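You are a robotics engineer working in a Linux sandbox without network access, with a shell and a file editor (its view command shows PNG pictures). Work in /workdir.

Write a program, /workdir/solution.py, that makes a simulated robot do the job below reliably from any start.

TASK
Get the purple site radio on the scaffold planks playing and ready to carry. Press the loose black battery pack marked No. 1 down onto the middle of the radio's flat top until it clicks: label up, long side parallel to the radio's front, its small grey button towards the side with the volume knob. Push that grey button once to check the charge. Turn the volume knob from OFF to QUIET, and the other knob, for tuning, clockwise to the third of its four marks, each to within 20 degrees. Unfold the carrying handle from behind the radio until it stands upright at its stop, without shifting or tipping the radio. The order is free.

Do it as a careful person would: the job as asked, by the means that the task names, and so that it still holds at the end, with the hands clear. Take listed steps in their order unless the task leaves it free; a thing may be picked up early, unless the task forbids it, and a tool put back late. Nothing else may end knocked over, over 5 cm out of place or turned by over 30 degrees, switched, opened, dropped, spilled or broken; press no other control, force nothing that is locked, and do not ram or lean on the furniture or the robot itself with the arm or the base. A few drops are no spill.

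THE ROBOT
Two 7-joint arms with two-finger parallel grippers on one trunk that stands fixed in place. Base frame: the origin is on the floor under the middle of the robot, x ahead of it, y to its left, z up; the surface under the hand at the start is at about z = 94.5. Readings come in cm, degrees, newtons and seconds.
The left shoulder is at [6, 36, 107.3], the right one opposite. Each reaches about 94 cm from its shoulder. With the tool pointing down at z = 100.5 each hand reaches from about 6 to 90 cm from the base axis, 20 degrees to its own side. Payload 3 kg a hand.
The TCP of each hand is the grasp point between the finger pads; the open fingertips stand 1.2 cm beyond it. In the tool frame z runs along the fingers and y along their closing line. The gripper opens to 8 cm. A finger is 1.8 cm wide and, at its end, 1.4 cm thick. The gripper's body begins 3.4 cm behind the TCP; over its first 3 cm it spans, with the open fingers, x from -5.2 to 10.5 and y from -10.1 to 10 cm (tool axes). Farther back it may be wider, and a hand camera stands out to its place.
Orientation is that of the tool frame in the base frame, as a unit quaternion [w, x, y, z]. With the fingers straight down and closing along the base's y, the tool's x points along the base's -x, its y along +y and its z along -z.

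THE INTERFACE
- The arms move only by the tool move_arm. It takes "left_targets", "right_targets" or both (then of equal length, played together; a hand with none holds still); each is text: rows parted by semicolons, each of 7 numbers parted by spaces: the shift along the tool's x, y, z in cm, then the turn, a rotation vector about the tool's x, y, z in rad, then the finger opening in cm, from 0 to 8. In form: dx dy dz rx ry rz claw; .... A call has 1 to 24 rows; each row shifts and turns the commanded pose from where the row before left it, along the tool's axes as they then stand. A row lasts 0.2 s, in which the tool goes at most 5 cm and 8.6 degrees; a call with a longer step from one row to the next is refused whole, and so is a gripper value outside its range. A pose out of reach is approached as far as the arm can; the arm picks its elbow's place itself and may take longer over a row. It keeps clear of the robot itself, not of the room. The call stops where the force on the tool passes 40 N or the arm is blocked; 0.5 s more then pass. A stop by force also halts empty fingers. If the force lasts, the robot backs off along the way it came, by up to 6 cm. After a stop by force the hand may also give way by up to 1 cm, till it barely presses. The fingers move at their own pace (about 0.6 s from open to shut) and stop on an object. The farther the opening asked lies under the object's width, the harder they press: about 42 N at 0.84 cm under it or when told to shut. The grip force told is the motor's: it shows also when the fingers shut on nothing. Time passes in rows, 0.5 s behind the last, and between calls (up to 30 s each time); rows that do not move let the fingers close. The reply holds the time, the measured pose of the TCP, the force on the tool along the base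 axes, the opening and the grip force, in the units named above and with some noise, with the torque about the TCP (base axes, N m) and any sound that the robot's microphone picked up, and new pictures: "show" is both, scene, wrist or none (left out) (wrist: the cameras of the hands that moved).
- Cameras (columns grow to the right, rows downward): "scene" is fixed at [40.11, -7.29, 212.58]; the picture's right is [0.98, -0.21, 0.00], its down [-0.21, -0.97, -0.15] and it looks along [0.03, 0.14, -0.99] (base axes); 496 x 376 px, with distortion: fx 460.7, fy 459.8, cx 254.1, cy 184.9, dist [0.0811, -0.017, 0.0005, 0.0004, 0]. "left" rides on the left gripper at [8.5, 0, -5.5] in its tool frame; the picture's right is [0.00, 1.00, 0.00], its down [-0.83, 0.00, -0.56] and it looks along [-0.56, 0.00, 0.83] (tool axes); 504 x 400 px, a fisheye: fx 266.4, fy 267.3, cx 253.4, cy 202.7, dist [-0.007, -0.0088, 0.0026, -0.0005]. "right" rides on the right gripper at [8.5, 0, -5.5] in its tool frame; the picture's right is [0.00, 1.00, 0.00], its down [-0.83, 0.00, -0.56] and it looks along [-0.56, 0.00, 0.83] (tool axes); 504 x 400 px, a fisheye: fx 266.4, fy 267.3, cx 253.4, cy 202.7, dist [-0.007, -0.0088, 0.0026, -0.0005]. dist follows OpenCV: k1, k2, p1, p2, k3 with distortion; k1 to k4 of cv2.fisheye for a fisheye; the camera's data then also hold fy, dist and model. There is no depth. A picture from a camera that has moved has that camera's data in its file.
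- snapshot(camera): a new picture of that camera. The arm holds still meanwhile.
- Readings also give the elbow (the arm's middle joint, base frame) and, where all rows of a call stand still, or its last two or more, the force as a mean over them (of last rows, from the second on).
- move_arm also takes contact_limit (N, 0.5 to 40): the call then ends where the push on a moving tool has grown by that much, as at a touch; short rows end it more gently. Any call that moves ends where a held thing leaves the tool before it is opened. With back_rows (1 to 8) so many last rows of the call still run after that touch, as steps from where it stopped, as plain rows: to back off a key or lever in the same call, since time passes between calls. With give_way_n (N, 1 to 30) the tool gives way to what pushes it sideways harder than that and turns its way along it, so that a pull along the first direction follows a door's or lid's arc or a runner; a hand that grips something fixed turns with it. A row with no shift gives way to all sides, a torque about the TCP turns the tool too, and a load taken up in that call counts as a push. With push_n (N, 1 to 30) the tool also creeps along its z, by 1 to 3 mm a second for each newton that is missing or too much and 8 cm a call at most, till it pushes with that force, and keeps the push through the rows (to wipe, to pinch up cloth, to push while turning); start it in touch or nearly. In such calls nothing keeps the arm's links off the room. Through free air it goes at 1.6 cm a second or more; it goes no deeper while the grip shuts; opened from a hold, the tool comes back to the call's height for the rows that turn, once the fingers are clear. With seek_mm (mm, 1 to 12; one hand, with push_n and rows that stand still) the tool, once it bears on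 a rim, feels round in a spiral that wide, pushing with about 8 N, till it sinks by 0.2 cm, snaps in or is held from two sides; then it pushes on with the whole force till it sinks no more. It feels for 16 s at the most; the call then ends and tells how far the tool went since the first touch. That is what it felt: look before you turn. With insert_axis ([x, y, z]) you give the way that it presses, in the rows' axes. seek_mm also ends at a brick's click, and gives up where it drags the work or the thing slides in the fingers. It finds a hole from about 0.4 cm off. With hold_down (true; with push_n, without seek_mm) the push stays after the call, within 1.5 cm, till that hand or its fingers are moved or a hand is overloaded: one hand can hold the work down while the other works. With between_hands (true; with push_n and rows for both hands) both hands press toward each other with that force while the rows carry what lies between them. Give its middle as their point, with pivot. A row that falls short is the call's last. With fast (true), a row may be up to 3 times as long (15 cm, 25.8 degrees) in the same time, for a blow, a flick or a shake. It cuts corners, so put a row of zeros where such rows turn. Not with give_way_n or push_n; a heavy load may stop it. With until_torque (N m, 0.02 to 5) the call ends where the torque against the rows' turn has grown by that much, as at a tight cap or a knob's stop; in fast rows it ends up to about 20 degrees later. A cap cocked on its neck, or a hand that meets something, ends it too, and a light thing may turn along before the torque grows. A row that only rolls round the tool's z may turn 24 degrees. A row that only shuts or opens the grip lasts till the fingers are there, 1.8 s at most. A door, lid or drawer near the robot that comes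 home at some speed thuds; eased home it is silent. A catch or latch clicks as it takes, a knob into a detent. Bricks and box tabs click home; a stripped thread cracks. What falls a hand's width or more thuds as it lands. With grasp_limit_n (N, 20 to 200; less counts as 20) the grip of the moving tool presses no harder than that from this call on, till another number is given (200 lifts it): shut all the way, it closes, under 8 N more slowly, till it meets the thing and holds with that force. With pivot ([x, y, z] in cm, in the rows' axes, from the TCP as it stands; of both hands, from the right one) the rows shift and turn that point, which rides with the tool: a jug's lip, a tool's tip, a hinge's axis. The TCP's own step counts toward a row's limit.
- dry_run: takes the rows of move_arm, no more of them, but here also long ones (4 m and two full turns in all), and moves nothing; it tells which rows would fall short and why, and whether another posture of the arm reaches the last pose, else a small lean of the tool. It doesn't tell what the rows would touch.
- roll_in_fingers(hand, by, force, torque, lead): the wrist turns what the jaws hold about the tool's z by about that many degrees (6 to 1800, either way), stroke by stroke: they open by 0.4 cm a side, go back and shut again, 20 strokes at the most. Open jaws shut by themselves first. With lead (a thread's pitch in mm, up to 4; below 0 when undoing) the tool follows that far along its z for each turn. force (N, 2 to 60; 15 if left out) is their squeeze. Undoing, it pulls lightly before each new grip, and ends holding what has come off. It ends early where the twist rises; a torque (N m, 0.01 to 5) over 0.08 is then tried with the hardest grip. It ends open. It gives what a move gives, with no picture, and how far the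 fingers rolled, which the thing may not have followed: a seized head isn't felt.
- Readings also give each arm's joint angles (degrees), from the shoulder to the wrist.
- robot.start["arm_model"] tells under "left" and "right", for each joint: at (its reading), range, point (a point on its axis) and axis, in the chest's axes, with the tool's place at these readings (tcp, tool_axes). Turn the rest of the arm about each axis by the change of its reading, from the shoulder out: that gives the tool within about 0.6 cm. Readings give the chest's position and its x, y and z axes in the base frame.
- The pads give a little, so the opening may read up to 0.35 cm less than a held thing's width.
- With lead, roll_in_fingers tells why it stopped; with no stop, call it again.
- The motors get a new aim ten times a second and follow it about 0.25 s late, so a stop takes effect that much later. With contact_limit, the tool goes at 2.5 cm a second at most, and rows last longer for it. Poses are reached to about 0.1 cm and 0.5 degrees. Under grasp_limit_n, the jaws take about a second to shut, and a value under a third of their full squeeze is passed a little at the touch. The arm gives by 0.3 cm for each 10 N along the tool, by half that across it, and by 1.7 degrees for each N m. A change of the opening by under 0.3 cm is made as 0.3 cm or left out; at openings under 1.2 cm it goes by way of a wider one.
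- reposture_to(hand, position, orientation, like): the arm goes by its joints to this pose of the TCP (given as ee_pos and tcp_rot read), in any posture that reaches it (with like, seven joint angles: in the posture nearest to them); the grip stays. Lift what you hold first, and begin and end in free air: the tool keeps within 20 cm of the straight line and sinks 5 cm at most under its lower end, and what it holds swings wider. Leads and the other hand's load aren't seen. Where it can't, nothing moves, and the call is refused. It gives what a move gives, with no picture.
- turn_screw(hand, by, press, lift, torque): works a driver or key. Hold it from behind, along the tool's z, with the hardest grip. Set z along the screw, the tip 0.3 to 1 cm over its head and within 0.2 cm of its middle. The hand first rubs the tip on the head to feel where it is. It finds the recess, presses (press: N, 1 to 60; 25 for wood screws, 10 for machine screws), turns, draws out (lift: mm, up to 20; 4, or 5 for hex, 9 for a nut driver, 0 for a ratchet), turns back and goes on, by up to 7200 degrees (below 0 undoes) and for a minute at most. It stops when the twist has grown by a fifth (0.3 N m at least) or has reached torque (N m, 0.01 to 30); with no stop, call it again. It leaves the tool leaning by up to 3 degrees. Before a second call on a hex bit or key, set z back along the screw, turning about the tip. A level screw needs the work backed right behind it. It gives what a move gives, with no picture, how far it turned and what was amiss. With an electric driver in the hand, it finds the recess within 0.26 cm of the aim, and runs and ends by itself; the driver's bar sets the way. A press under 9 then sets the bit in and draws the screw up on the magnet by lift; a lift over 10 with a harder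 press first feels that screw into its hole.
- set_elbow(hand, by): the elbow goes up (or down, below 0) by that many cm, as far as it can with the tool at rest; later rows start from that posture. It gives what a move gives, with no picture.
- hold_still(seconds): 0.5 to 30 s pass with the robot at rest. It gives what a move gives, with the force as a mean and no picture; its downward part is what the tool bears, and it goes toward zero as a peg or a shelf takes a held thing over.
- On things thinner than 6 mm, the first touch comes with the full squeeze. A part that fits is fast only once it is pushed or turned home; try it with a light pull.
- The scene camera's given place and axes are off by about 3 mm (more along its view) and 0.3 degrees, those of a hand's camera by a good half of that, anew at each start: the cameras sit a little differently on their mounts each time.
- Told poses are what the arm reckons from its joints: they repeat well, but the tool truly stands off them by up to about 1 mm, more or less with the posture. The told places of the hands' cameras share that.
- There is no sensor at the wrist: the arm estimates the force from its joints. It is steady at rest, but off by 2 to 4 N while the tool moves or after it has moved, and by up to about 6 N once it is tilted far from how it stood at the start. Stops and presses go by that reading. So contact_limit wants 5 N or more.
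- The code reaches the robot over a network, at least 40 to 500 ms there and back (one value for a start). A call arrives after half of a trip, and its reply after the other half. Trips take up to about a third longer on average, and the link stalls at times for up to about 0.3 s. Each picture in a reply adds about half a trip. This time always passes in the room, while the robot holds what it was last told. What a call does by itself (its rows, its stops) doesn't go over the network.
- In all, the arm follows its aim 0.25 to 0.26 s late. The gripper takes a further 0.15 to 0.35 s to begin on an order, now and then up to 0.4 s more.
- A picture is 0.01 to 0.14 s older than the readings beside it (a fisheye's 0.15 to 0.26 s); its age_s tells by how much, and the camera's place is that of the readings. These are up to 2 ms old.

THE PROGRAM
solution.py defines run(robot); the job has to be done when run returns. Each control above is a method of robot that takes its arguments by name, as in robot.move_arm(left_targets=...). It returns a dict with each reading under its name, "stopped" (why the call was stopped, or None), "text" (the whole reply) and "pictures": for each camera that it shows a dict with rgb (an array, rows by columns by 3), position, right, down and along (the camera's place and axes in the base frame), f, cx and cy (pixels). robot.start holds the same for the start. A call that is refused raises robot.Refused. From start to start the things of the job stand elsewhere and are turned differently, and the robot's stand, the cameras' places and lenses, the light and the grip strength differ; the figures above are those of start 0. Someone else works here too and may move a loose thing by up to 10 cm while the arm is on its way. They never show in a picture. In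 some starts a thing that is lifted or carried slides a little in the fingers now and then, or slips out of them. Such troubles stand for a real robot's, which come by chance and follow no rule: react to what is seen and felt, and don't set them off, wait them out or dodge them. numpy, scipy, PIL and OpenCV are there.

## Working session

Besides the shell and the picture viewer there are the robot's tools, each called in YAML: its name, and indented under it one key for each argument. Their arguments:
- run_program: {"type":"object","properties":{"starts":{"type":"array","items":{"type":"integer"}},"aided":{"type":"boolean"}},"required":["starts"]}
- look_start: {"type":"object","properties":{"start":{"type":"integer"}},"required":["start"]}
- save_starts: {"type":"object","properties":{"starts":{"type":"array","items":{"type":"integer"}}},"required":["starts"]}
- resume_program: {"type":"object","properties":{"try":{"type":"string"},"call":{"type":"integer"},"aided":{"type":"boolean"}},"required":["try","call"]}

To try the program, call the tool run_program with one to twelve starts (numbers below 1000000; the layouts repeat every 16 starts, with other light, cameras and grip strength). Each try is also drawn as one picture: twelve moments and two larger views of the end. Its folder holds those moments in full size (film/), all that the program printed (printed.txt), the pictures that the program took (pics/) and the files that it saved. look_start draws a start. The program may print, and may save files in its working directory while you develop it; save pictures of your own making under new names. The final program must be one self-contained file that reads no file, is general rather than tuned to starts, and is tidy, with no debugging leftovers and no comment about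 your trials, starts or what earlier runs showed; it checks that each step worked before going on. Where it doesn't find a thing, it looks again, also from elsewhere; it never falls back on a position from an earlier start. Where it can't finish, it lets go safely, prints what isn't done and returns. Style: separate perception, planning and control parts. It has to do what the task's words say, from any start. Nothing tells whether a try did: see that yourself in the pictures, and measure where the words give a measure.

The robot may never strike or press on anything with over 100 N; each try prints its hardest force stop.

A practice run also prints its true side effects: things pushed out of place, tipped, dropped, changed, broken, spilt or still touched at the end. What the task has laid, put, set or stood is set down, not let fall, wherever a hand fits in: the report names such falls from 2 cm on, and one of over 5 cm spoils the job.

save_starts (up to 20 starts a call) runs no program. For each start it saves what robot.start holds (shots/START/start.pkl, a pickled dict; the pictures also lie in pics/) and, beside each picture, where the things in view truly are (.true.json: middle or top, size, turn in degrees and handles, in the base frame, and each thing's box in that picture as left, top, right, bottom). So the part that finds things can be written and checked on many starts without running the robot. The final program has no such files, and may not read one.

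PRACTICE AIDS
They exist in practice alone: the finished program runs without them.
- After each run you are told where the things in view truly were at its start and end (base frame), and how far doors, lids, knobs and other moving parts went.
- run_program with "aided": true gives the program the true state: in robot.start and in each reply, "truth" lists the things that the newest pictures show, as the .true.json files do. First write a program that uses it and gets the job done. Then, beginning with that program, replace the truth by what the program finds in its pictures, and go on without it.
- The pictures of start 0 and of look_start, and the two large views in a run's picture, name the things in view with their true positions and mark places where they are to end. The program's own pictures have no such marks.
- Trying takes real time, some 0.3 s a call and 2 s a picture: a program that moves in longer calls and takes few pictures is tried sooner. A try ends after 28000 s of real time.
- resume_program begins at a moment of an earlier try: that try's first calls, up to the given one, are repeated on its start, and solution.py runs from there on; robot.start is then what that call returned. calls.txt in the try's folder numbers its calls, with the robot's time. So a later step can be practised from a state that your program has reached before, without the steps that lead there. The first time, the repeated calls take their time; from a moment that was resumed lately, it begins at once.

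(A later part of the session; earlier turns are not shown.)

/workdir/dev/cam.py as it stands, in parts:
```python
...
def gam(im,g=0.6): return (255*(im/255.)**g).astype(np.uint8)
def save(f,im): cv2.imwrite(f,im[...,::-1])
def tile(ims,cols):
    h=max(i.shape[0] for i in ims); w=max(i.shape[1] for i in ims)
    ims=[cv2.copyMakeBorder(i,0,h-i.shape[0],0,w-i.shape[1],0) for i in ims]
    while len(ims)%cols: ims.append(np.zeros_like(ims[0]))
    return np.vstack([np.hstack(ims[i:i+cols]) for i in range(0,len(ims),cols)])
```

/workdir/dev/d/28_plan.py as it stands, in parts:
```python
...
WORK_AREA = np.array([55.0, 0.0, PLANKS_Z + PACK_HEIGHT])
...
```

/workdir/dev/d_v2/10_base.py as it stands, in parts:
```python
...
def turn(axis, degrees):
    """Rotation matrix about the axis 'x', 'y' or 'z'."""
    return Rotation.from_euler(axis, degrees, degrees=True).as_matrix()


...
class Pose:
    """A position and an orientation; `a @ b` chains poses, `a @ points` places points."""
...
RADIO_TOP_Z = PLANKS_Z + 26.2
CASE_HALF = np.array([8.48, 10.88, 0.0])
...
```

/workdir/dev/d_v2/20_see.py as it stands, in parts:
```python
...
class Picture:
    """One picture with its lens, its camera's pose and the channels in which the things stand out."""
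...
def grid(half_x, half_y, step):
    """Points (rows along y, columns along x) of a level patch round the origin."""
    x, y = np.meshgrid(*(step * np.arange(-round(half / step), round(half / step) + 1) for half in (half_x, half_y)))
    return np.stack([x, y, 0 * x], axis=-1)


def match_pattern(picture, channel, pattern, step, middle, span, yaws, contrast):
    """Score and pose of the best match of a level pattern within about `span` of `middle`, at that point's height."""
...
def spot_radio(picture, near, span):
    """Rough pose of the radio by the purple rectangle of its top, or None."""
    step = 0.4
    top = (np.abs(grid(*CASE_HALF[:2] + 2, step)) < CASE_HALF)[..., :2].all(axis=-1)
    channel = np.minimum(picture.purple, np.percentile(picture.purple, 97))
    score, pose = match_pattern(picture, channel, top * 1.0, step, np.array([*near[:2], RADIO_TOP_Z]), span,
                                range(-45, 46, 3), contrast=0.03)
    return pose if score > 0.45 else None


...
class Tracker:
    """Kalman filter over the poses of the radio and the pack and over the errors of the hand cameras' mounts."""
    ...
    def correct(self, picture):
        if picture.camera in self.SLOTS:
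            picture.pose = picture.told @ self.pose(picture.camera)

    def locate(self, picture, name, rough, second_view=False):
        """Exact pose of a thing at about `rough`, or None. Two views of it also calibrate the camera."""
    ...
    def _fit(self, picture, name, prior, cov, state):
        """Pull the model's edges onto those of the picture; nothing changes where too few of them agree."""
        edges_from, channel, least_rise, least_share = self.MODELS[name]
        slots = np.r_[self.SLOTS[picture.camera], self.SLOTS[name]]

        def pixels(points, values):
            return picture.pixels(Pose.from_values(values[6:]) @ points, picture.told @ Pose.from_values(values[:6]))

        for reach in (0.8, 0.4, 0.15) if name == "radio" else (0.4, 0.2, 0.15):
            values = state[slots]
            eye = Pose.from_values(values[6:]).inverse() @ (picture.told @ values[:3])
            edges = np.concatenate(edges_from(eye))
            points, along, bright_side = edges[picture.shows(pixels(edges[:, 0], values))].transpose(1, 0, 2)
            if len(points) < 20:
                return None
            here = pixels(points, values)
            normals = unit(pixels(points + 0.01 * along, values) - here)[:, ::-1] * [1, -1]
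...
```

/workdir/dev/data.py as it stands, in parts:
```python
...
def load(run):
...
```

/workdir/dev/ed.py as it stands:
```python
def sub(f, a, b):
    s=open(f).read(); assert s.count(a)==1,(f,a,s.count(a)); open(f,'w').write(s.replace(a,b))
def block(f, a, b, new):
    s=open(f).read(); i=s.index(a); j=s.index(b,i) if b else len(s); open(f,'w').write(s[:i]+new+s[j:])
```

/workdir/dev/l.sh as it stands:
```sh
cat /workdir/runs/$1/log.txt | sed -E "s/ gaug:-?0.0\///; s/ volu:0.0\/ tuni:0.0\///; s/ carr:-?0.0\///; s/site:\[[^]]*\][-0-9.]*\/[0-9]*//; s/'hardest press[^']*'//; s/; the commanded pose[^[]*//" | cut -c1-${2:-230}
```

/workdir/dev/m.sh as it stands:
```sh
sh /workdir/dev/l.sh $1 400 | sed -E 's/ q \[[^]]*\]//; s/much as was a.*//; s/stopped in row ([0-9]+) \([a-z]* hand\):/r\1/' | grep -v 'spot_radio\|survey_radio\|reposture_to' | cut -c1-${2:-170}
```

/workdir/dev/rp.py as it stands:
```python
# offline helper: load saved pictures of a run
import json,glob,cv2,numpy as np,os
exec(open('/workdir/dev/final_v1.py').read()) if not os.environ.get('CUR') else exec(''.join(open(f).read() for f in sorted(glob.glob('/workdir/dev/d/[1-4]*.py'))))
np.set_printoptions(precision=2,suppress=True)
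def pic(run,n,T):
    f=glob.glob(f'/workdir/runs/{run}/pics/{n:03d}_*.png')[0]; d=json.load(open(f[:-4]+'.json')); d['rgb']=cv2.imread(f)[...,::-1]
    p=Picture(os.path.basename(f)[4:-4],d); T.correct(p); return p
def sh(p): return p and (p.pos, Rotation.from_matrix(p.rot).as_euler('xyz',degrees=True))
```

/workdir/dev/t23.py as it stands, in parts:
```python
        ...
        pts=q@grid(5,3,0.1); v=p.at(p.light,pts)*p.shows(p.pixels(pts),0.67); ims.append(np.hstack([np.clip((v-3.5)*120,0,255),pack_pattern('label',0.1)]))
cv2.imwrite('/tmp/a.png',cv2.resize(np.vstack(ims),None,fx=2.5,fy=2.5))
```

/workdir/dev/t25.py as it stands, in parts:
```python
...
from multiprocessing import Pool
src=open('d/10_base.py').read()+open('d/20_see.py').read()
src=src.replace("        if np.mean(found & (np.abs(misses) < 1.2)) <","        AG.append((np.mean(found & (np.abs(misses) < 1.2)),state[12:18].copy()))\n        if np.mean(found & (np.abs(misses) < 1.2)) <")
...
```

```bash
cd /workdir/dev; cat > t32.py <<'EOF'
import pickle,glob,os
os.environ['CUR']='1'
from rp import *
from cam import gam,tile,save
fs=sorted(glob.glob('/workdir/runs/046_start1012/[0-9][0-9]_*.pkl')); ims=[];ch=[]
for i in (2,12,13,14,15,16,17,18):
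    d=pickle.load(open(fs[i],'rb'))['pic']; p=Picture(fs[i].split('_')[-1][:-4],d)
    ims.append(gam(d['rgb'],0.75)); c=p.purple; lo,hi=np.percentile(c,(2,99)); print(i,lo,hi,np.median(c))
    ch.append(np.repeat(np.uint8(np.clip((c-lo)/(hi-lo),0,1)*255)[...,None],3,2))
save('/tmp/a.png',cv2.resize(tile(ims[:4]+ch[:4]+ims[4:]+ch[4:],4),None,fx=0.75,fy=0.75,interpolation=cv2.INTER_AREA))
EOF
python t32.py; grep -B3 -A1 "spot_radio None" ../runs/046_start1009/log.txt | cut -c1-120 | head -60
```

```text
2 -0.10237477481365204 0.18057825073599873 -0.016401643
12 -0.09579963073134422 0.17439745247364047 -0.021378225
13 -0.09825467213988304 0.17312260508537303 -0.02244652
14 -0.07687993243336677 0.18721472665667557 -0.02360846
15 -0.09958022072911263 0.15641123160719872 -0.03812898
16 -0.09433769091963767 0.1595855700969696 -0.03315779
17 -0.16505246728658676 0.1291319410502913 -0.040089116
18 -0.0993983256816864 0.22209387585520746 -0.015562324
    locate <[ 53.71  16.   120.75] 0.7>
#124 l 13  > 210.7 [53.8, 15.63, 134.22] F [-0.6, 0.9, -0.7] w 8.0 g 0.1 q [43, -2, -19, 80, -1, 102, -64]  
#126 snap 24 left survey_radio 
    spot_radio None
#127 l 13  > 215.3 [23.94, 41.96, 139.88] F [-2.8, 0.8, 0.4] w 8.0 g 0.0 q [20, -53, -12, 109, -11, 123, 7]  
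--
    locate <[ 53.98  15.98 120.76] 0.6>
#136 l 13  > 231.1 [53.45, 15.48, 134.24] F [-2.4, 0.2, -0.4] w 8.0 g 0.0 q [37, -3, -13, 81, -1, 101, -66]  
#138 snap 27 left survey_radio 
    spot_radio None
#139 l 15  > 236.0 [40.06, 0.03, 141.71] F [-1.9, 1.9, 0.6] w 8.0 g 0.1 q [49, 3, -3, 62, 0, 116, 46]  
#141 snap 28 left search_pictures 
    spot_radio None
#142 l 8  > 239.6 [47.86, 22.03, 141.59] F [-2.9, -0.4, 0.9] w 8.0 g 0.0 q [45, -10, -22, 76, -4, 113, 22]  
--
    locate <[ 53.82  16.   120.7 ] -0.1>
#189 l 13  > 325.1 [53.83, 15.6, 134.17] F [-1.8, 1.1, 0.9] w 8.0 g 0.1 q [44, -2, -20, 81, -1, 101, -63]  
#191 snap 37 left survey_radio 
    spot_radio None
#192 l 13  > 329.8 [23.89, 41.92, 139.95] F [-1.0, -0.1, -0.3] w 8.0 g 0.0 q [20, -53, -12, 108, -11, 124, 7]  
--
    locate <[ 54.    16.03 120.69] 0.3>
#201 l 13  > 345.8 [53.47, 15.27, 134.38] F [-2.2, -0.3, 0.5] w 8.0 g 0.1 q [38, -2, -13, 80, -1, 102, -63]  
#203 snap 40 left survey_radio 
    spot_radio None
#204 l 14  > 350.6 [40.05, 0.04, 141.62] F [-2.5, 1.1, -1.0] w 8.0 g 0.0 q [49, 2, -3, 63, 0, 115, 46]  
#206 snap 41 left search_pictures 
    spot_radio None
#207 l 8  > 354.5 [47.83, 21.98, 141.6] F [-2.5, 1.1, 1.9] w 8.0 g 0.2 q [43, -10, -20, 77, -4, 112, 22]  
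--
    locate <[ 53.83  15.99 120.71] -0.1>
#213 l 13  > 362.2 [53.72, 15.63, 134.16] F [-1.4, 0.9, -0.4] w 8.0 g 0.0 q [42, -2, -18, 80, -1, 102, -64]  
#215 snap 44 left survey_radio 
    spot_radio None
#216 l 13  > 366.8 [23.86, 41.83, 139.92] F [-0.8, 0.3, 2.3] w 8.0 g 0.0 q [19, -53, -11, 109, -11, 123, 6]  
#217 l 1 reposture_to > 368.3 [24.04, 41.98, 139.98] F [-2.9, 0.6, -0.9] w 8.0 g 0.0 q [39, -56, -16, 107, -17, 127, 20]
#218 r 12  > 371.5 [62.04, -28.02, 141.83] F [-2.1, -1.1, 0.0] w 7.96 g 0.1 q [48, 14, -53, 55, 14, 107, 2]  
#220 snap 45 right search_pictures 
    spot_radio None
#221 r 12  > 376.2 [23.89, -42.04, 139.97] F [-1.1, 0.3, 0.0] w 7.96 g 0.1 q [49, -59, -17, 107, -20, 129, 27]  
#222 l 11  > 379.2 [62.03, 28.05, 141.75] F [-2.4, 0.7, 0.6] w 8.0 g 0.2 q [41, 11, -41, 56, 9, 106, 4]  
#224 snap 46 left search_pictures 
    spot_radio None
TROUBLE the radio was not found
--
    locate <[ 53.8   15.98 120.71] -0.1>
#231 l 13  > 393.6 [53.74, 15.61, 134.21] F [-1.0, -0.1, 0.1] w 8.0 g 0.0 q [45, -2, -21, 80, -1, 102, -64]  
#233 snap 49 left survey_radio 
    spot_radio None
#234 l 13  > 398.9 [24.05, 41.99, 139.83] F [-2.3, 0.9, 0.7] w 8.0 g 0.1 q [22, -53, -12, 109, -12, 123, 8]  
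```

View /tmp/a.png

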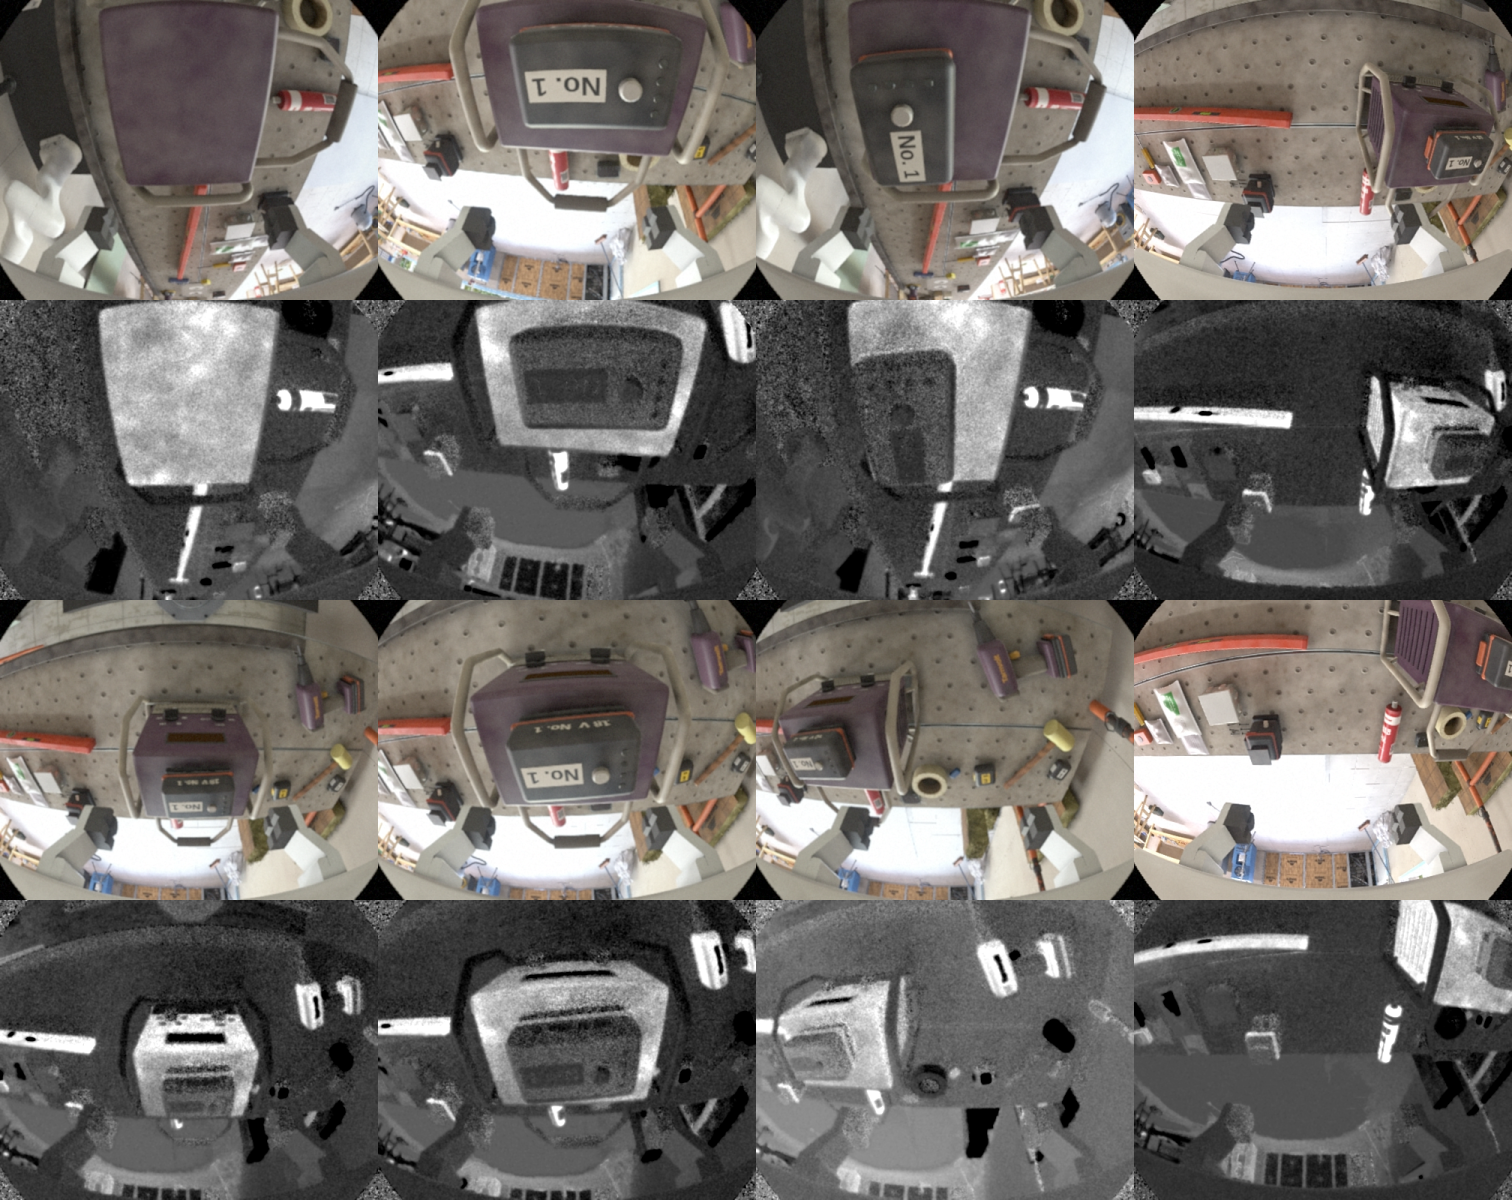

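```bash
cd /workdir/dev; cat > t33.py <<'EOF'
import pickle,glob,os,re,sys
os.environ['CUR']='1'
from rp import *
step=0.4
g=np.abs(grid(*CASE_HALF[:2]+2,step))
top=(g<CASE_HALF)[...,:2].all(-1); core=(g<CASE_HALF-2.4)[...,:2].all(-1)
def mk(v):
    p=top*1.0; p[core]=v; return p
PATS={'solid':top*1.0,'rim':mk(np.mean(top[~core]))}
rows=[]
for run in sorted(glob.glob('/workdir/runs/04[16]_*')+glob.glob('/workdir/runs/03[89]_*')):
    log=open(run+'/log.txt').read()
    m=re.findall(r'locate <\[\s*([-\d.]+)\s+([-\d.]+)\s+120\.\d*\s*\] ([-\d.]+)',log); tr=np.array(m[1],float)
    fs=[f for f in sorted(glob.glob(run+'/[0-9][0-9]_*.pkl')) if 'survey' in f or 'search' in f][:24]
    for f in fs:
        d=pickle.load(open(f,'rb'))['pic']; cam=f.split('_')[-1][:-4]; p=Picture(cam,d)
        kind='scene' if cam=='scene' else 'search' if 'search' in f else 'h0' if abs(d['right'][1])>0.8 else 'h90'
        near,span=(WORK_AREA,40) if 'search' in f else (tr,12)
        ch=np.minimum(p.purple,np.percentile(p.purple,97)); out=[]
        for k,pat in PATS.items():
            s,q=match_pattern(p,ch,pat,step,np.array([*near[:2],RADIO_TOP_Z]),span,range(-45,46,3),0.03)
            out+=[s,np.hypot(*(q.pos[:2]-tr[:2])) if q else 99, abs(q.yaw-tr[2]) if q else 99]
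        rows.append((kind,f[14:],out))
pickle.dump(rows,open('/tmp/rows.pkl','wb'))
for kind in ('scene','h0','h90','search'):
    a=np.array([o for k,f,o in rows if k==kind]); print(kind,len(a)); print(np.percentile(a,[0,5,50,95,100],axis=0))
for k,f,o in rows:
    if k=='search' or o[4]>1.0 and k!='scene': print(k,f,np.array(o))
EOF
time python t33.py
```

```text
scene 129
[[0.46 0.21 0.   0.43 0.14 0.  ]
 [0.49 0.22 0.   0.52 0.22 0.  ]
 [0.65 0.65 0.1  0.65 0.65 0.1 ]
 [0.86 1.18 1.7  0.71 1.18 1.7 ]
 [0.87 4.1  3.1  0.72 1.44 2.  ]]
h0 91
[[0.36 0.   0.   0.34 0.   0.  ]
 [0.47 0.   0.1  0.53 0.   0.  ]
 [0.51 0.4  1.3  0.58 0.4  1.  ]
 [0.77 0.8  3.1  0.62 0.8  3.  ]
 [0.79 0.89 3.1  0.63 0.89 6.1 ]]
h90 86
[[0.44 0.   0.   0.39 0.   0.  ]
 [0.45 0.4  0.   0.4  0.   0.  ]
 [0.47 0.4  0.5  0.42 0.48 0.4 ]
 [0.76 0.89 2.9  0.56 0.89 2.9 ]
 [0.78 0.89 3.1  0.61 0.89 5.  ]]
search 15
[[ 0.35  0.31  0.1   0.28  0.31  0.1 ]
 [ 0.35  0.73  0.1   0.29  0.66  0.1 ]
 [ 0.43  5.91  2.9   0.41  1.8   2.6 ]
 [ 0.5  12.46 43.21  0.57 44.68  7.85]
 [ 0.53 12.95 45.1   0.57 49.71 12.4 ]]
search 038_start227/25_searchpictures_right.pkl [ 0.43 12.25 42.4   0.3  49.71 12.4 ]
search 038_start227/26_searchpictures_left.pkl [ 0.37  7.42 29.6   0.33  1.8   2.6 ]
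search 038_start227/27_searchpictures_left.pkl [0.44 0.31 0.4  0.57 0.31 0.4 ]
search 046_start1009/25_searchpictures_right.pkl [ 0.53 12.95  6.1   0.39 12.68  3.1 ]
search 046_start1009/28_searchpictures_left.pkl [0.4  5.73 2.9  0.43 1.13 0.1 ]
search 046_start1009/29_searchpictures_left.pkl [0.45 0.91 0.1  0.57 0.88 2.9 ]
search 046_start1012/14_searchpictures_right.pkl [0.41 0.98 0.1  0.47 0.98 0.1 ]
search 046_start1012/15_searchpictures_left.pkl [0.48 6.31 2.9  0.42 5.51 2.9 ]
search 046_start1012/17_searchpictures_left.pkl [ 0.35  7.65 45.1   0.41  0.81  0.1 ]
search 046_start1012/18_searchpictures_right.pkl [ 0.49  8.81  5.9   0.34 42.52  5.9 ]
search 046_start1012/20_searchpictures_left.pkl [ 0.4   1.65  3.1   0.28 32.92  0.1 ]
search 046_start1012/24_searchpictures_right.pkl [0.41 0.98 0.1  0.47 0.98 0.1 ]
search 046_start1012/25_searchpictures_left.pkl [0.48 5.91 2.9  0.42 5.51 2.9 ]
search 046_start1012/27_searchpictures_left.pkl [0.35 5.7  2.9  0.41 0.81 0.1 ]
search 046_start1012/28_searchpictures_right.pkl [ 0.48  8.81  5.9   0.34 42.52  5.9 ]
real	1m3.867s
user	1m2.332s
sys	0m0.332s
```

```bash
cd /workdir/dev; cat > t34.py <<'EOF'
import pickle,glob,os,re,sys
os.environ['CUR']='1'
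from rp import *
step=0.4
g=np.abs(grid(*CASE_HALF[:2]+2,step))
top=(g<CASE_HALF)[...,:2].all(-1); core=(g<CASE_HALF-2.4)[...,:2].all(-1)
print(np.mean(top[~core]))
PATS={'solid':top*1.0,'mid':top-0.35*core,'rim':top-0.5*core}
res={k:[] for k in PATS}
for run in sorted(glob.glob('/workdir/runs/04[16]_*')+glob.glob('/workdir/runs/03[89]_*')+glob.glob('/workdir/runs/025_*')):
    log=open(run+'/log.txt').read()
    m=re.findall(r'locate <\[\s*([-\d.]+)\s+([-\d.]+)\s+120\.\d*\s*\] ([-\d.]+)',log); tr=np.array(m[1],float)
    fs=sorted(glob.glob(run+'/[0-9][0-9]_*.pkl'))[:40]
    for f,f2 in zip(fs,fs[1:]):
        if not('survey' in f and 'survey' in f2): continue
        d=pickle.load(open(f,'rb'))['pic']; d2=pickle.load(open(f2,'rb'))['pic']
        if not(abs(d['right'][1])>0.8>abs(d2['right'][1])): continue
        for k,pat in PATS.items():
            p=Picture('left',d); p2=Picture('left',d2); T=Tracker()
            ch=np.minimum(p.purple,np.percentile(p.purple,97))
            s,q=match_pattern(p,ch,pat,step,np.array([*tr[:2],RADIO_TOP_Z]),12,range(-45,46,3),0.03)
            a=T.locate(p,'radio',q); b=a and T.locate(p2,'radio',a,True)
            e=lambda r:[np.hypot(*(r.pos[:2]-tr[:2])),abs(r.yaw-tr[2])] if r else [9,9]
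            res[k].append([s,*e(q),*e(a),*e(b)])
            if not b or e(b)[0]>0.3 or e(b)[1]>0.7: print(k,f[14:],np.array(res[k][-1]))
for k in res: print(k,len(res[k])); print(np.percentile(res[k],[0,5,50,95,100],axis=0))
EOF
time python t34.py
```

```text
0.48863636363636365
solid 046_start1014/01_surveyradio_left.pkl [0.75 0.89 1.   0.43 0.35 0.4  0.45]
mid 046_start1014/01_surveyradio_left.pkl [0.62 0.89 1.   0.43 0.35 0.4  0.45]
rim 046_start1014/01_surveyradio_left.pkl [0.53 0.89 1.   0.43 0.35 0.4  0.45]
solid 046_start1014/19_surveyradio_left.pkl [0.51 0.89 1.   0.44 0.34 0.37 0.33]
mid 046_start1014/19_surveyradio_left.pkl [0.56 0.89 1.   0.44 0.34 0.37 0.33]
rim 046_start1014/19_surveyradio_left.pkl [0.55 0.89 1.   0.44 0.34 0.37 0.33]
solid 124
[[0.46 0.   0.   0.01 0.   0.   0.  ]
 [0.48 0.   0.1  0.03 0.01 0.   0.01]
 [0.51 0.4  1.3  0.16 0.1  0.05 0.08]
 [0.78 0.8  3.3  0.42 0.41 0.22 0.34]
 [0.79 0.89 3.4  0.44 0.69 0.4  0.55]]
mid 124
[[0.55 0.   0.   0.01 0.   0.   0.  ]
 [0.56 0.   0.   0.03 0.01 0.   0.01]
 [0.59 0.4  1.2  0.16 0.1  0.05 0.08]
 [0.68 0.8  3.1  0.42 0.46 0.22 0.34]
 [0.69 0.89 3.4  0.44 0.69 0.4  0.55]]
rim 124
[[0.53 0.   0.   0.01 0.   0.   0.  ]
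 [0.55 0.   0.   0.03 0.01 0.   0.01]
 [0.58 0.4  1.1  0.16 0.1  0.05 0.09]
 [0.62 0.8  3.08 0.42 0.46 0.22 0.34]
 [0.63 0.89 3.3  0.44 0.62 0.4  0.51]]
real	0m31.935s
user	0m30.841s
sys	0m0.264s
```

```bash
cd /workdir/dev; sh l.sh 046_start1014 400 | sed -E 's/ q \[[^]]*\]//; s/much as was a.*//; s/stopped in row ([0-9]+) \([a-z]* hand\):/r\1/' | grep "120\.[0-9]* *\]  *-\?[0-9.]*>\|126\.[0-9]* *\]  *-\?[0-9.]*>\|push_n': 30\|seek\|TROUBLE" | cut -c1-150; echo;  sh l.sh 046_start1009 400 | sed -E 's/ q \[[^]]*\]//; s/much as was a.*//; s/stopped in row ([0-9]+) \([a-z]* hand\):/r\1/' | sed -n '/#62 /,/#123/p' | cut -c1-150
```

```text
    spot_radio <[ 52.58   7.34 120.7 ] -3.0>
    spot_radio <[ 52.96   6.92 120.7 ] -3.0>
    locate <[ 52.77   7.44 120.63] -4.1>
    spot_radio <[ 52.56   6.96 120.7 ] -6.0>
    locate <[ 52.37   7.5  120.63] -4.0>
    spot_pack 0.47 <[ 58.37  17.99 126.43] -178.0>
    spot_pack 0.88 <[ 50.3    2.83 126.43] -4.0>
    spot_pack 0.73 <[ 50.15   2.68 126.43] -4.0>
    locate <[ 50.23   2.67 126.38] -4.3>
    follow <[ 52.35   7.56 120.66] -4.0>
    spot_pack 0.73 <[ 50.23   2.67 126.38] -4.0>
    locate <[ 50.2    2.67 126.38] -4.3>
    follow <[ 52.36   7.56 120.67] -4.0>
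#79 l 15 {'push_n': 30} > 148.6 [49.92, 7.79, 124.66] F [-3.4, 1.6, 24.8] w 7.2 g 34.3  ['heard: snap']
    spot_pack 0.82 <[ 50.05   7.72 126.47] -94.0>
    locate <[ 50.1    7.78 126.45] -94.0>
    follow <[ 52.43   7.5  120.63] -3.9>
    spot_radio <[ 52.58   7.34 120.7 ] -3.0>
    spot_radio <[ 52.16   6.96 120.7 ] -3.0>
    locate <[ 52.35   7.5  120.69] -3.9>
    spot_radio <[ 52.98   7.32 120.7 ] -3.0>
    locate <[ 52.36   7.5  120.68] -4.0>
    spot_pack 0.82 <[ 50.05   7.76 126.48] -94.0>
    locate <[ 50.1    7.77 126.46] -94.0>
    follow <[ 52.44   7.48 120.66] -3.9>
    spot_radio <[ 52.58   7.34 120.7 ] -3.0>
    spot_radio <[ 52.56   6.94 120.7 ] -3.0>
    locate <[ 52.34   7.49 120.71] -3.8>
    spot_radio <[ 52.98   7.32 120.7 ] -3.0>
    locate <[ 52.32   7.5  120.7 ] -3.9>
    follow <[ 52.48   7.48 120.68] -3.9>
    follow <[ 52.46   7.49 120.68] -3.8>
    follow <[ 52.49   7.5  120.68] -3.8>
    spot_radio <[ 52.56   6.94 120.7 ] -3.0>
    spot_radio <[ 52.56   6.94 120.7 ] -3.0>
    locate <[ 52.39   7.5  120.69] -3.9>
    spot_radio <[ 52.98   7.32 120.7 ] -3.0>
    locate <[ 52.36   7.52 120.69] -3.9>

#62 l 1 {'grasp_limit_n': 200} > 112.1 [52.22, 11.14, 124.86] F [-0.5, 2.5, 1.9] w 7.2 g 42.9  
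#63 l 20  > 117.5 [51.42, 16.05, 126.81] F [-0.1, 0.3, -0.4] w 7.34 g 40.1  
#64 l 1  > 119.0 [51.31, 16.11, 127.16] F [-3.3, 0.1, 3.3] w 7.31 g 39.2  
#65 l 1  > 119.8 [51.31, 16.12, 127.15] F [-3.0, 0.5, 9.6] w 7.31 g 39.3  
#66 l 1  > 120.6 [51.38, 16.07, 127.13] F [-4.0, 1.4, 14.4] w 7.31 g 38.3  
#67 l 24 {'contact_limit': 6} > 122.1 [51.42, 16.22, 127.04] F [-1.2, 2.2, 0.7] w 7.29 g 37.4 r4 CONTACT 
TROUBLE the pack has slid in the fingers
#68 l 23 {'contact_limit': 6} > 123.5 [51.45, 16.22, 127.04] F [-1.0, 3.0, 3.6] w 7.29 g 37.6 r4 CONTACT 
#69 l 4 {'push_n': 12} > 124.9 [51.38, 16.22, 127.03] F [-1.1, 3.2, 11.4] w 7.29 g 37.8  
#70 l 3  > 126.1 [51.38, 16.22, 127.04] F [-1.1, 3.3, 11.4] w 7.29 g 38.0  
#71 l 2  > 127.0 [51.45, 16.22, 127.04] F [-0.2, 3.3, 3.9] w 7.29 g 37.5  
#72 l 3  > 128.3 [51.45, 16.22, 127.04] F [-0.1, 3.1, 3.8] w 7.29 g 37.8  
#73 l 1  > 129.9 [51.45, 16.22, 127.03] F [-1.5, -0.8, 1.5] w 8.0 g 0.0  
#74 l 5  > 131.5 [51.46, 15.99, 131.36] F [-2.0, -0.8, -1.0] w 8.0 g 0.0  
#75 l 3  > 132.8 [51.46, 16.01, 134.37] F [-1.6, 0.3, -0.1] w 8.0 g 0.2  
#76 l 14  > 136.2 [23.92, 41.89, 140.16] F [-2.1, -1.0, 1.3] w 8.0 g 0.1  
#77 l 1 reposture_to > 137.5 [24.01, 42.03, 139.93] F [-1.5, 0.1, 0.2] w 8.0 g 0.0  
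#79 snap 11 scene search_pictures 
    spot_radio <[ 53.8  15.2 120.7] 0.0>
#80 l 12  > 142.7 [55.13, 15.13, 134.47] F [-2.3, 1.7, 0.3] w 8.0 g 0.0  
#82 snap 12 left survey_radio 
    spot_radio <[ 53.78  15.6  120.7 ] 3.0>
    locate <[ 53.81  15.97 120.73] 0.2>
#83 l 13  > 147.3 [53.74, 15.58, 134.24] F [-0.1, 1.0, -0.1] w 8.0 g 0.0  
#85 snap 13 left survey_radio 
    spot_radio <[ 54.18  15.6  120.7 ] 0.0>
    locate <[ 53.81  15.98 120.71] 0.1>
#86 l 13  > 151.9 [24.0, 42.03, 139.91] F [-1.5, 1.9, 0.5] w 8.0 g 0.0  
#87 l 1 reposture_to > 153.2 [24.01, 42.02, 140.0] F [-1.1, 1.9, 0.2] w 8.0 g 0.0  
#89 snap 14 scene search_pictures 
    spot_pack 0.70 <[ 50.15  24.4  100.3 ] -88.0>
    spot_pack 0.89 <[ 51.2   15.98 126.51] -88.0>
    spot_pack 0.50 <[ 56.13   2.   101.7 ] -180.0>
    spot_pack 0.60 <[ 50.81 -17.95 100.8 ] -4.0>
#90 l 11  > 158.2 [51.21, 16.01, 134.23] F [-1.2, 0.7, 0.5] w 8.0 g 0.0  
#92 snap 15 left see_pack 
    spot_pack 0.76 <[ 51.46  16.03 126.51] -88.0>
    locate <[ 51.37  16.04 126.54] -86.1>
    follow <[ 53.8   15.98 120.72] 0.2>
#93 l 13  > 163.0 [51.25, 16.04, 134.25] F [-1.9, 0.4, 1.6] w 8.0 g 0.1  
#94 l 1  > 163.8 [51.43, 16.05, 134.16] F [-2.3, 1.2, 0.8] w 8.0 g 0.0  
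#95 l 3  > 165.0 [51.41, 16.03, 134.28] F [-2.5, 0.7, -0.8] w 8.0 g 0.0  
#97 snap 16 left see_pack 
    spot_pack 0.81 <[ 51.52  16.03 126.54] -86.0>
    locate <[ 51.5   16.09 126.55] -86.4>
    follow <[ 53.87  15.98 120.69] 0.2>
#98 l 13  > 169.8 [23.95, 41.97, 140.01] F [-1.4, 1.2, 0.3] w 8.0 g 0.0  
#99 l 1 reposture_to > 171.0 [24.0, 42.01, 140.0] F [-1.5, -1.1, 1.1] w 8.0 g 0.1  
#101 snap 17 scene search_pictures 
    spot_radio <[ 53.8  15.2 120.7] 0.0>
#102 l 12  > 175.6 [55.13, 15.16, 134.29] F [-0.9, 0.6, 0.6] w 8.0 g 0.1  
#104 snap 18 left survey_radio 
    spot_radio <[ 53.78  15.6  120.7 ] 3.0>
    locate <[ 53.76  15.99 120.72] 0.3>
#105 l 13  > 180.2 [53.78, 15.7, 134.23] F [-1.4, 1.3, 1.0] w 8.0 g 0.0  
#107 snap 19 left survey_radio 
    spot_radio <[ 54.18  15.6  120.7 ] 0.0>
    locate <[ 53.78  15.98 120.69] 0.1>
#108 l 3  > 182.8 [51.32, 15.9, 133.77] F [-2.8, -0.5, 0.1] w 8.0 g 0.0  
#110 snap 20 left see_pack 
    spot_pack 0.82 <[ 51.51  15.97 126.49] -86.0>
    locate <[ 51.5   16.06 126.51] -86.4>
    follow <[ 53.85  15.96 120.66] 0.1>
#111 l 1 {'grasp_limit_n': 20} > 188.8 [51.34, 15.89, 133.78] F [-2.7, -0.6, 0.1] w 0.0 g 0.0  
#112 l 3  > 190.0 [51.36, 18.1, 128.98] F [-1.8, 0.7, 1.5] w 0.0 g 0.1  
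#113 l 12 {'contact_limit': 9} > 192.9 [51.34, 18.09, 128.29] F [-1.6, 0.3, 3.8] w 0.0 g 0.0 r11 CONTACT 
#114 l 6  > 194.7 [51.43, 18.02, 133.34] F [-2.1, 0.8, -1.0] w 0.0 g 0.1  
#116 snap 21 left check_charge 
    lamps_lit True
#117 l 13  > 199.3 [23.75, 41.87, 140.01] F [-1.8, 0.1, 0.0] w 0.0 g 0.0  
#118 l 1 reposture_to > 200.7 [24.01, 42.01, 139.99] F [-2.0, 0.8, 1.1] w 0.0 g 0.0  
#120 snap 22 scene search_pictures 
    spot_radio <[ 53.8  15.2 120.7] 0.0>
#121 l 12  > 206.2 [55.06, 15.16, 134.22] F [-2.7, 1.1, 0.7] w 8.0 g 0.0  
#123 snap 23 left survey_radio 
```

```bash
cd /workdir/dev; cat > t35.py <<'EOF'
import pickle,glob,os,re,sys
os.environ['CUR']='1'
from rp import *
fs=sorted(glob.glob('/workdir/runs/046_start1014/[0-9][0-9]_*.pkl'))
d,d2=(pickle.load(open(fs[i],'rb'))['pic'] for i in (1,2))
of=Tracker._fit
def f(self,*a):
    r=of(self,*a); print('   fit',sh(r),self.state[:6]); return r
Tracker._fit=f
for mode in (0,1):
    T=Tracker(); p=Picture('left',d); p2=Picture('left',d2)
    a=T.locate(p,'radio',spot_radio(p,[52.4,7.5],12)); T.correct(p2)
    b=T.locate(p2,'radio',a if mode else spot_radio(p2,a.pos,12),True)
EOF
python t35.py
```

```text
   fit (array([ 52.57,   7.11, 120.76]), array([ 0.02,  0.04, -3.65])) [-0.01 -0.12  0.19 -0.04 -0.03 -0.02]
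   fit (array([ 52.52,   7.13, 120.73]), array([ 0.06,  0.07, -3.55])) [-0.01 -0.16  0.04 -0.11 -0.08 -0.06]
   fit (array([ 52.57,   7.11, 120.76]), array([ 0.02,  0.04, -3.65])) [-0.01 -0.12  0.19 -0.04 -0.03 -0.02]
   fit (array([ 52.52,   7.13, 120.73]), array([ 0.06,  0.07, -3.55])) [-0.01 -0.16  0.04 -0.11 -0.08 -0.06]
```

```bash
cd /workdir/dev; cat > t35.py <<'EOF'
import pickle,glob,os,re,sys
os.environ['CUR']='1'
from rp import *
from cam import gam,tile,save
fs=sorted(glob.glob('/workdir/runs/046_start1014/[0-9][0-9]_*.pkl'))
d,d2=(pickle.load(open(fs[i],'rb'))['pic'] for i in (1,2))
p=Picture('left',d); p2=Picture('left',d2)
print(sh(spot_radio(p,[52.4,7.5],12)))
for dx,dy,yaw in itertools.product((-.5,0,.5),(-.8,-.4,0,.5),(-3,)):
    T=Tracker(); a=T.locate(p,'radio',Pose([52.5+dx,7.5+dy,120.7],turn('z',yaw))); b=a and T.locate(p2,'radio',a,True); print(dx,dy,yaw,a and (a.pos,round(a.yaw,1)),b and (b.pos,round(b.yaw,1)),T.state[:6])
ims=[]
for q in (p,p2):
    c=q.purple; lo,hi=np.percentile(c,(2,99)); ims+=[gam(q.data['rgb'],0.75),np.repeat(np.uint8(np.clip((c-lo)/(hi-lo),0,1)*255)[...,None],3,2)]
save('/tmp/a.png',cv2.resize(tile(ims,2),None,fx=1.4,fy=1.4,interpolation=cv2.INTER_CUBIC))
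EOF
python t35.py
```

```text
(array([ 52.76,   6.68, 120.7 ]), array([ 0.,  0., -3.]))
-0.5 -0.8 -3 (array([ 52.67,   7.47, 120.64]), np.float64(-3.8)) (array([ 52.34,   7.47, 120.63]), np.float64(-3.8)) [ 0.   -0.12 -0.44 -0.04 -0.03 -0.02]
-0.5 -0.4 -3 (array([ 52.64,   7.49, 120.64]), np.float64(-3.7)) (array([ 52.33,   7.46, 120.63]), np.float64(-3.7)) [-0.01 -0.11 -0.43 -0.04 -0.02 -0.02]
-0.5 0 -3 (array([ 52.64,   7.5 , 120.64]), np.float64(-3.6)) (array([ 52.33,   7.46, 120.63]), np.float64(-3.7)) [-0.02 -0.11 -0.43 -0.05 -0.02 -0.02]
-0.5 0.5 -3 (array([ 52.64,   7.51, 120.64]), np.float64(-3.6)) (array([ 52.33,   7.46, 120.63]), np.float64(-3.7)) [-0.02 -0.11 -0.43 -0.05 -0.02 -0.02]
0 -0.8 -3 (array([ 52.56,   7.11, 120.76]), np.float64(-3.6)) (array([ 52.52,   7.13, 120.73]), np.float64(-3.5)) [-0.01 -0.16  0.04 -0.12 -0.09 -0.06]
0 -0.4 -3 (array([ 52.62,   7.49, 120.64]), np.float64(-3.5)) (array([ 52.32,   7.44, 120.63]), np.float64(-3.5)) [-0.04 -0.1  -0.41 -0.06 -0.02 -0.01]
0 0 -3 (array([ 52.63,   7.5 , 120.64]), np.float64(-3.5)) (array([ 52.32,   7.45, 120.63]), np.float64(-3.6)) [-0.03 -0.1  -0.42 -0.05 -0.02 -0.01]
0 0.5 -3 (array([ 52.75,   7.48, 120.63]), np.float64(-4.1)) (array([ 52.36,   7.5 , 120.63]), np.float64(-3.9)) [ 0.04 -0.14 -0.45 -0.04 -0.04 -0.04]
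0.5 -0.8 -3 (array([ 52.57,   7.11, 120.76]), np.float64(-3.7)) (array([ 52.52,   7.13, 120.73]), np.float64(-3.6)) [-0.01 -0.16  0.04 -0.12 -0.08 -0.06]
0.5 -0.4 -3 (array([ 52.77,   7.45, 120.63]), np.float64(-4.1)) (array([ 52.36,   7.5 , 120.63]), np.float64(-4.0)) [ 0.05 -0.14 -0.45 -0.03 -0.05 -0.04]
0.5 0 -3 (array([ 52.76,   7.47, 120.63]), np.float64(-4.1)) (array([ 52.36,   7.5 , 120.63]), np.float64(-3.9)) [ 0.04 -0.14 -0.45 -0.04 -0.04 -0.04]
0.5 0.5 -3 (array([ 52.77,   7.47, 120.63]), np.float64(-4.1)) (array([ 52.36,   7.5 , 120.63]), np.float64(-4.0)) [ 0.05 -0.14 -0.46 -0.03 -0.05 -0.04]
```

View /tmp/a.png

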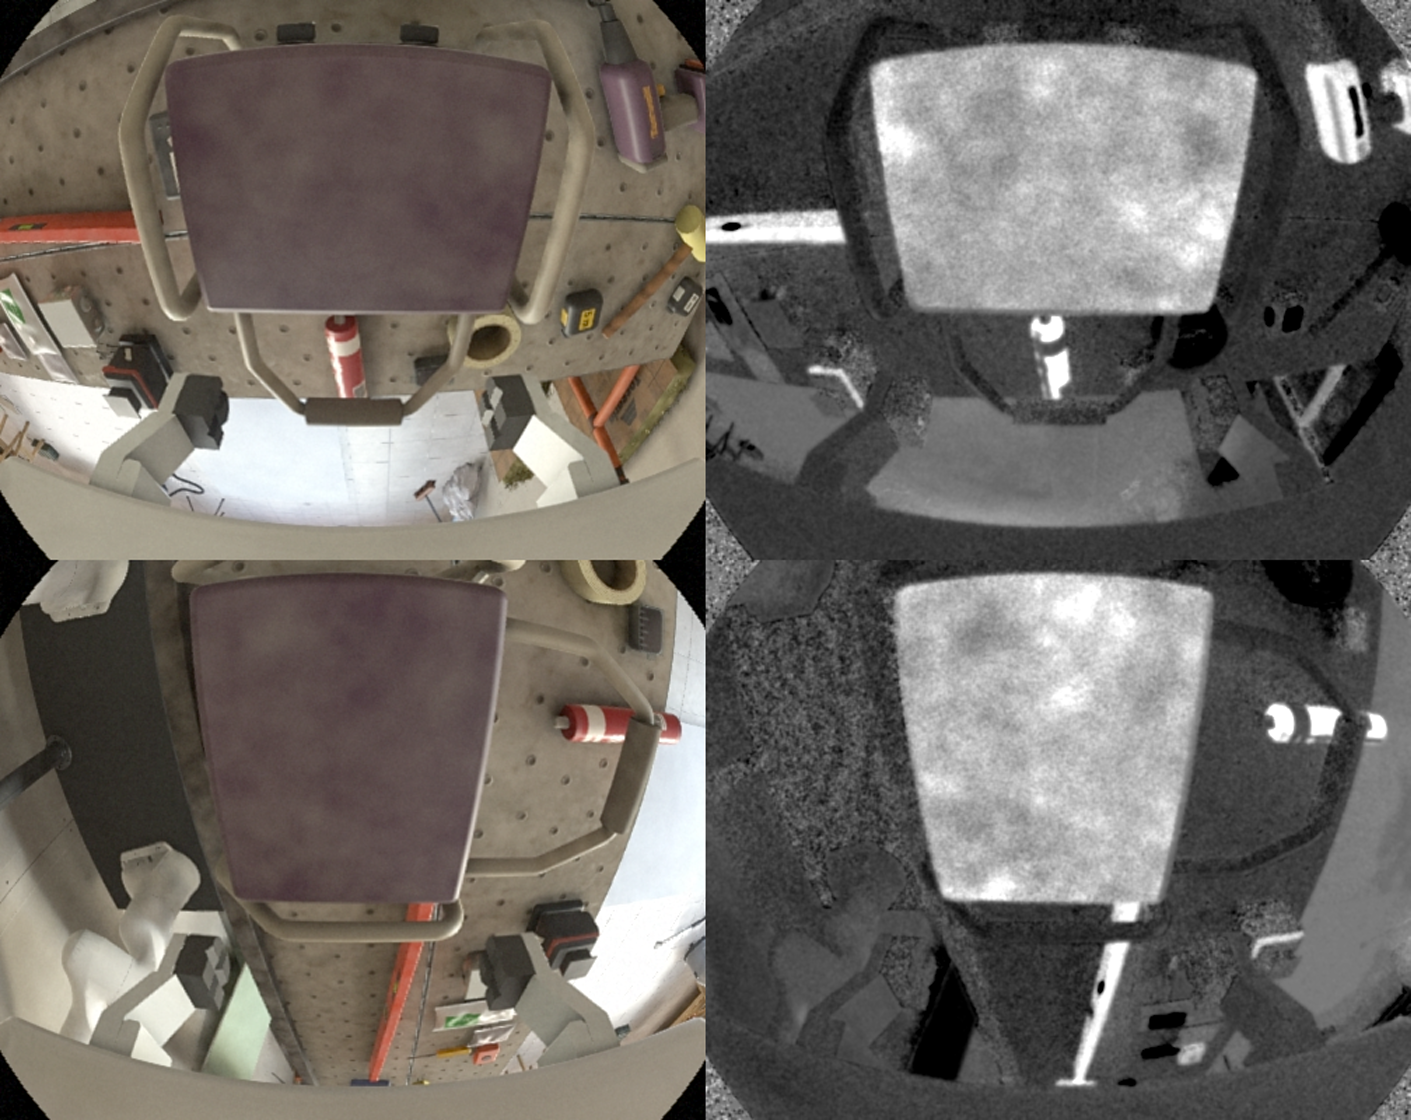

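```bash
cd /workdir/dev; python - <<'EOF'
import os; os.chdir('d'); exec(open('../ed.py').read())
sub('20_see.py','for reach in (0.8, 0.4, 0.15) if name == "radio" else (0.4, 0.2, 0.15):','for reach in REACH if name == "radio" else (0.4, 0.2, 0.15):')
sub('20_see.py','''    top = (np.abs(grid(*CASE_HALF[:2] + 2, step)) < CASE_HALF)[..., :2].all(axis=-1)
''','''    inset = (CASE_HALF - np.abs(grid(*CASE_HALF[:2] + 2, step)))[..., :2].min(axis=-1)
    pattern = (inset > 0) - 0.35 * (inset > 2.4)  # the middle counts less, as the pack may lie there
''')
sub('20_see.py','''    score, pose = match_pattern(picture, channel, top * 1.0, step, np.array([*near[:2], RADIO_TOP_Z]), span,
                                range(-45, 46, 3), contrast=0.03)
    return pose if score > 0.45 else None''','''    score, pose = match_pattern(picture, channel, pattern, step, np.array([*near[:2], RADIO_TOP_Z]), span,
                                range(-45, 46, 3), contrast=0.03)
    return pose if score > 0.3 else None''')
EOF
cat > t36.py <<'EOF'
import pickle,glob,os,re,sys
os.environ['CUR']='1'
import rp
from rp import *
OPT={'old':(0.8,0.4,0.15),'w4':(1.6,0.8,0.4,0.15),'w5':(1.6,0.8,0.4,0.2,0.15)}
res={k:[] for k in OPT}; rng=np.random.default_rng(0)
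for run in sorted(glob.glob('/workdir/runs/04[16]_*')+glob.glob('/workdir/runs/03[89]_*')+glob.glob('/workdir/runs/025_*')):
    log=open(run+'/log.txt').read()
    m=re.findall(r'locate <\[\s*([-\d.]+)\s+([-\d.]+)\s+120\.\d*\s*\] ([-\d.]+)',log); tr=np.array(m[1],float)
    fs=sorted(glob.glob(run+'/[0-9][0-9]_*.pkl'))[:40]; n=0
    for f,f2 in zip(fs,fs[1:]):
        if not('survey' in f and 'survey' in f2): continue
        d=pickle.load(open(f,'rb'))['pic']; d2=pickle.load(open(f2,'rb'))['pic']
        if not(abs(d['right'][1])>0.8>abs(d2['right'][1])): continue
        n+=1
        if n>2: break
        p=Picture('left',d); p2=Picture('left',d2)
        starts=[Pose([*(tr[:2]+rng.uniform(-1,1,2)),120.7],turn('z',tr[2]+rng.uniform(-4,4))) for _ in range(5)]
        for k,o in OPT.items():
            rp.REACH=o; out=[]
            for q in starts:
                T=Tracker(); a=T.locate(p,'radio',q); b=a and T.locate(p2,'radio',a,True)
                out.append([*(b.pos[:2]-tr[:2]),b.yaw-tr[2]] if b else [9,9,9])
            out=np.array(out); res[k]+=list(np.abs(out-np.median(out,0)))
            if k!='old' and np.abs(out-np.median(out,0))[:,:2].max()>0.15: print(k,f[14:],out)
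for k in res: print(k,len(res[k])); print(np.percentile(res[k],[50,90,97,100],axis=0))
EOF
time python t36.py
```

```text
w4 046_start1016/13_surveyradio_left.pkl [[ 0.14 -0.17 -0.04]
 [ 0.28 -0.02 -0.11]
 [ 0.14 -0.17 -0.04]
 [ 0.14 -0.17 -0.04]
 [ 0.14 -0.17 -0.06]]
w5 046_start1016/13_surveyradio_left.pkl [[ 0.14 -0.17 -0.04]
 [ 0.29  0.   -0.01]
 [ 0.14 -0.17 -0.04]
 [ 0.14 -0.17 -0.05]
 [ 0.14 -0.17 -0.06]]
old 280
[[0.   0.   0.01]
 [0.04 0.05 0.14]
 [8.95 8.92 8.89]
 [9.17 9.01 9.09]]
w4 280
[[0.   0.   0.  ]
 [0.   0.   0.01]
 [0.   0.   0.03]
 [0.14 0.15 0.37]]
w5 280
[[0.   0.   0.  ]
 [0.   0.   0.01]
 [0.   0.   0.02]
 [0.15 0.18 0.36]]
real	0m27.933s
user	0m27.310s
sys	0m0.127s
```

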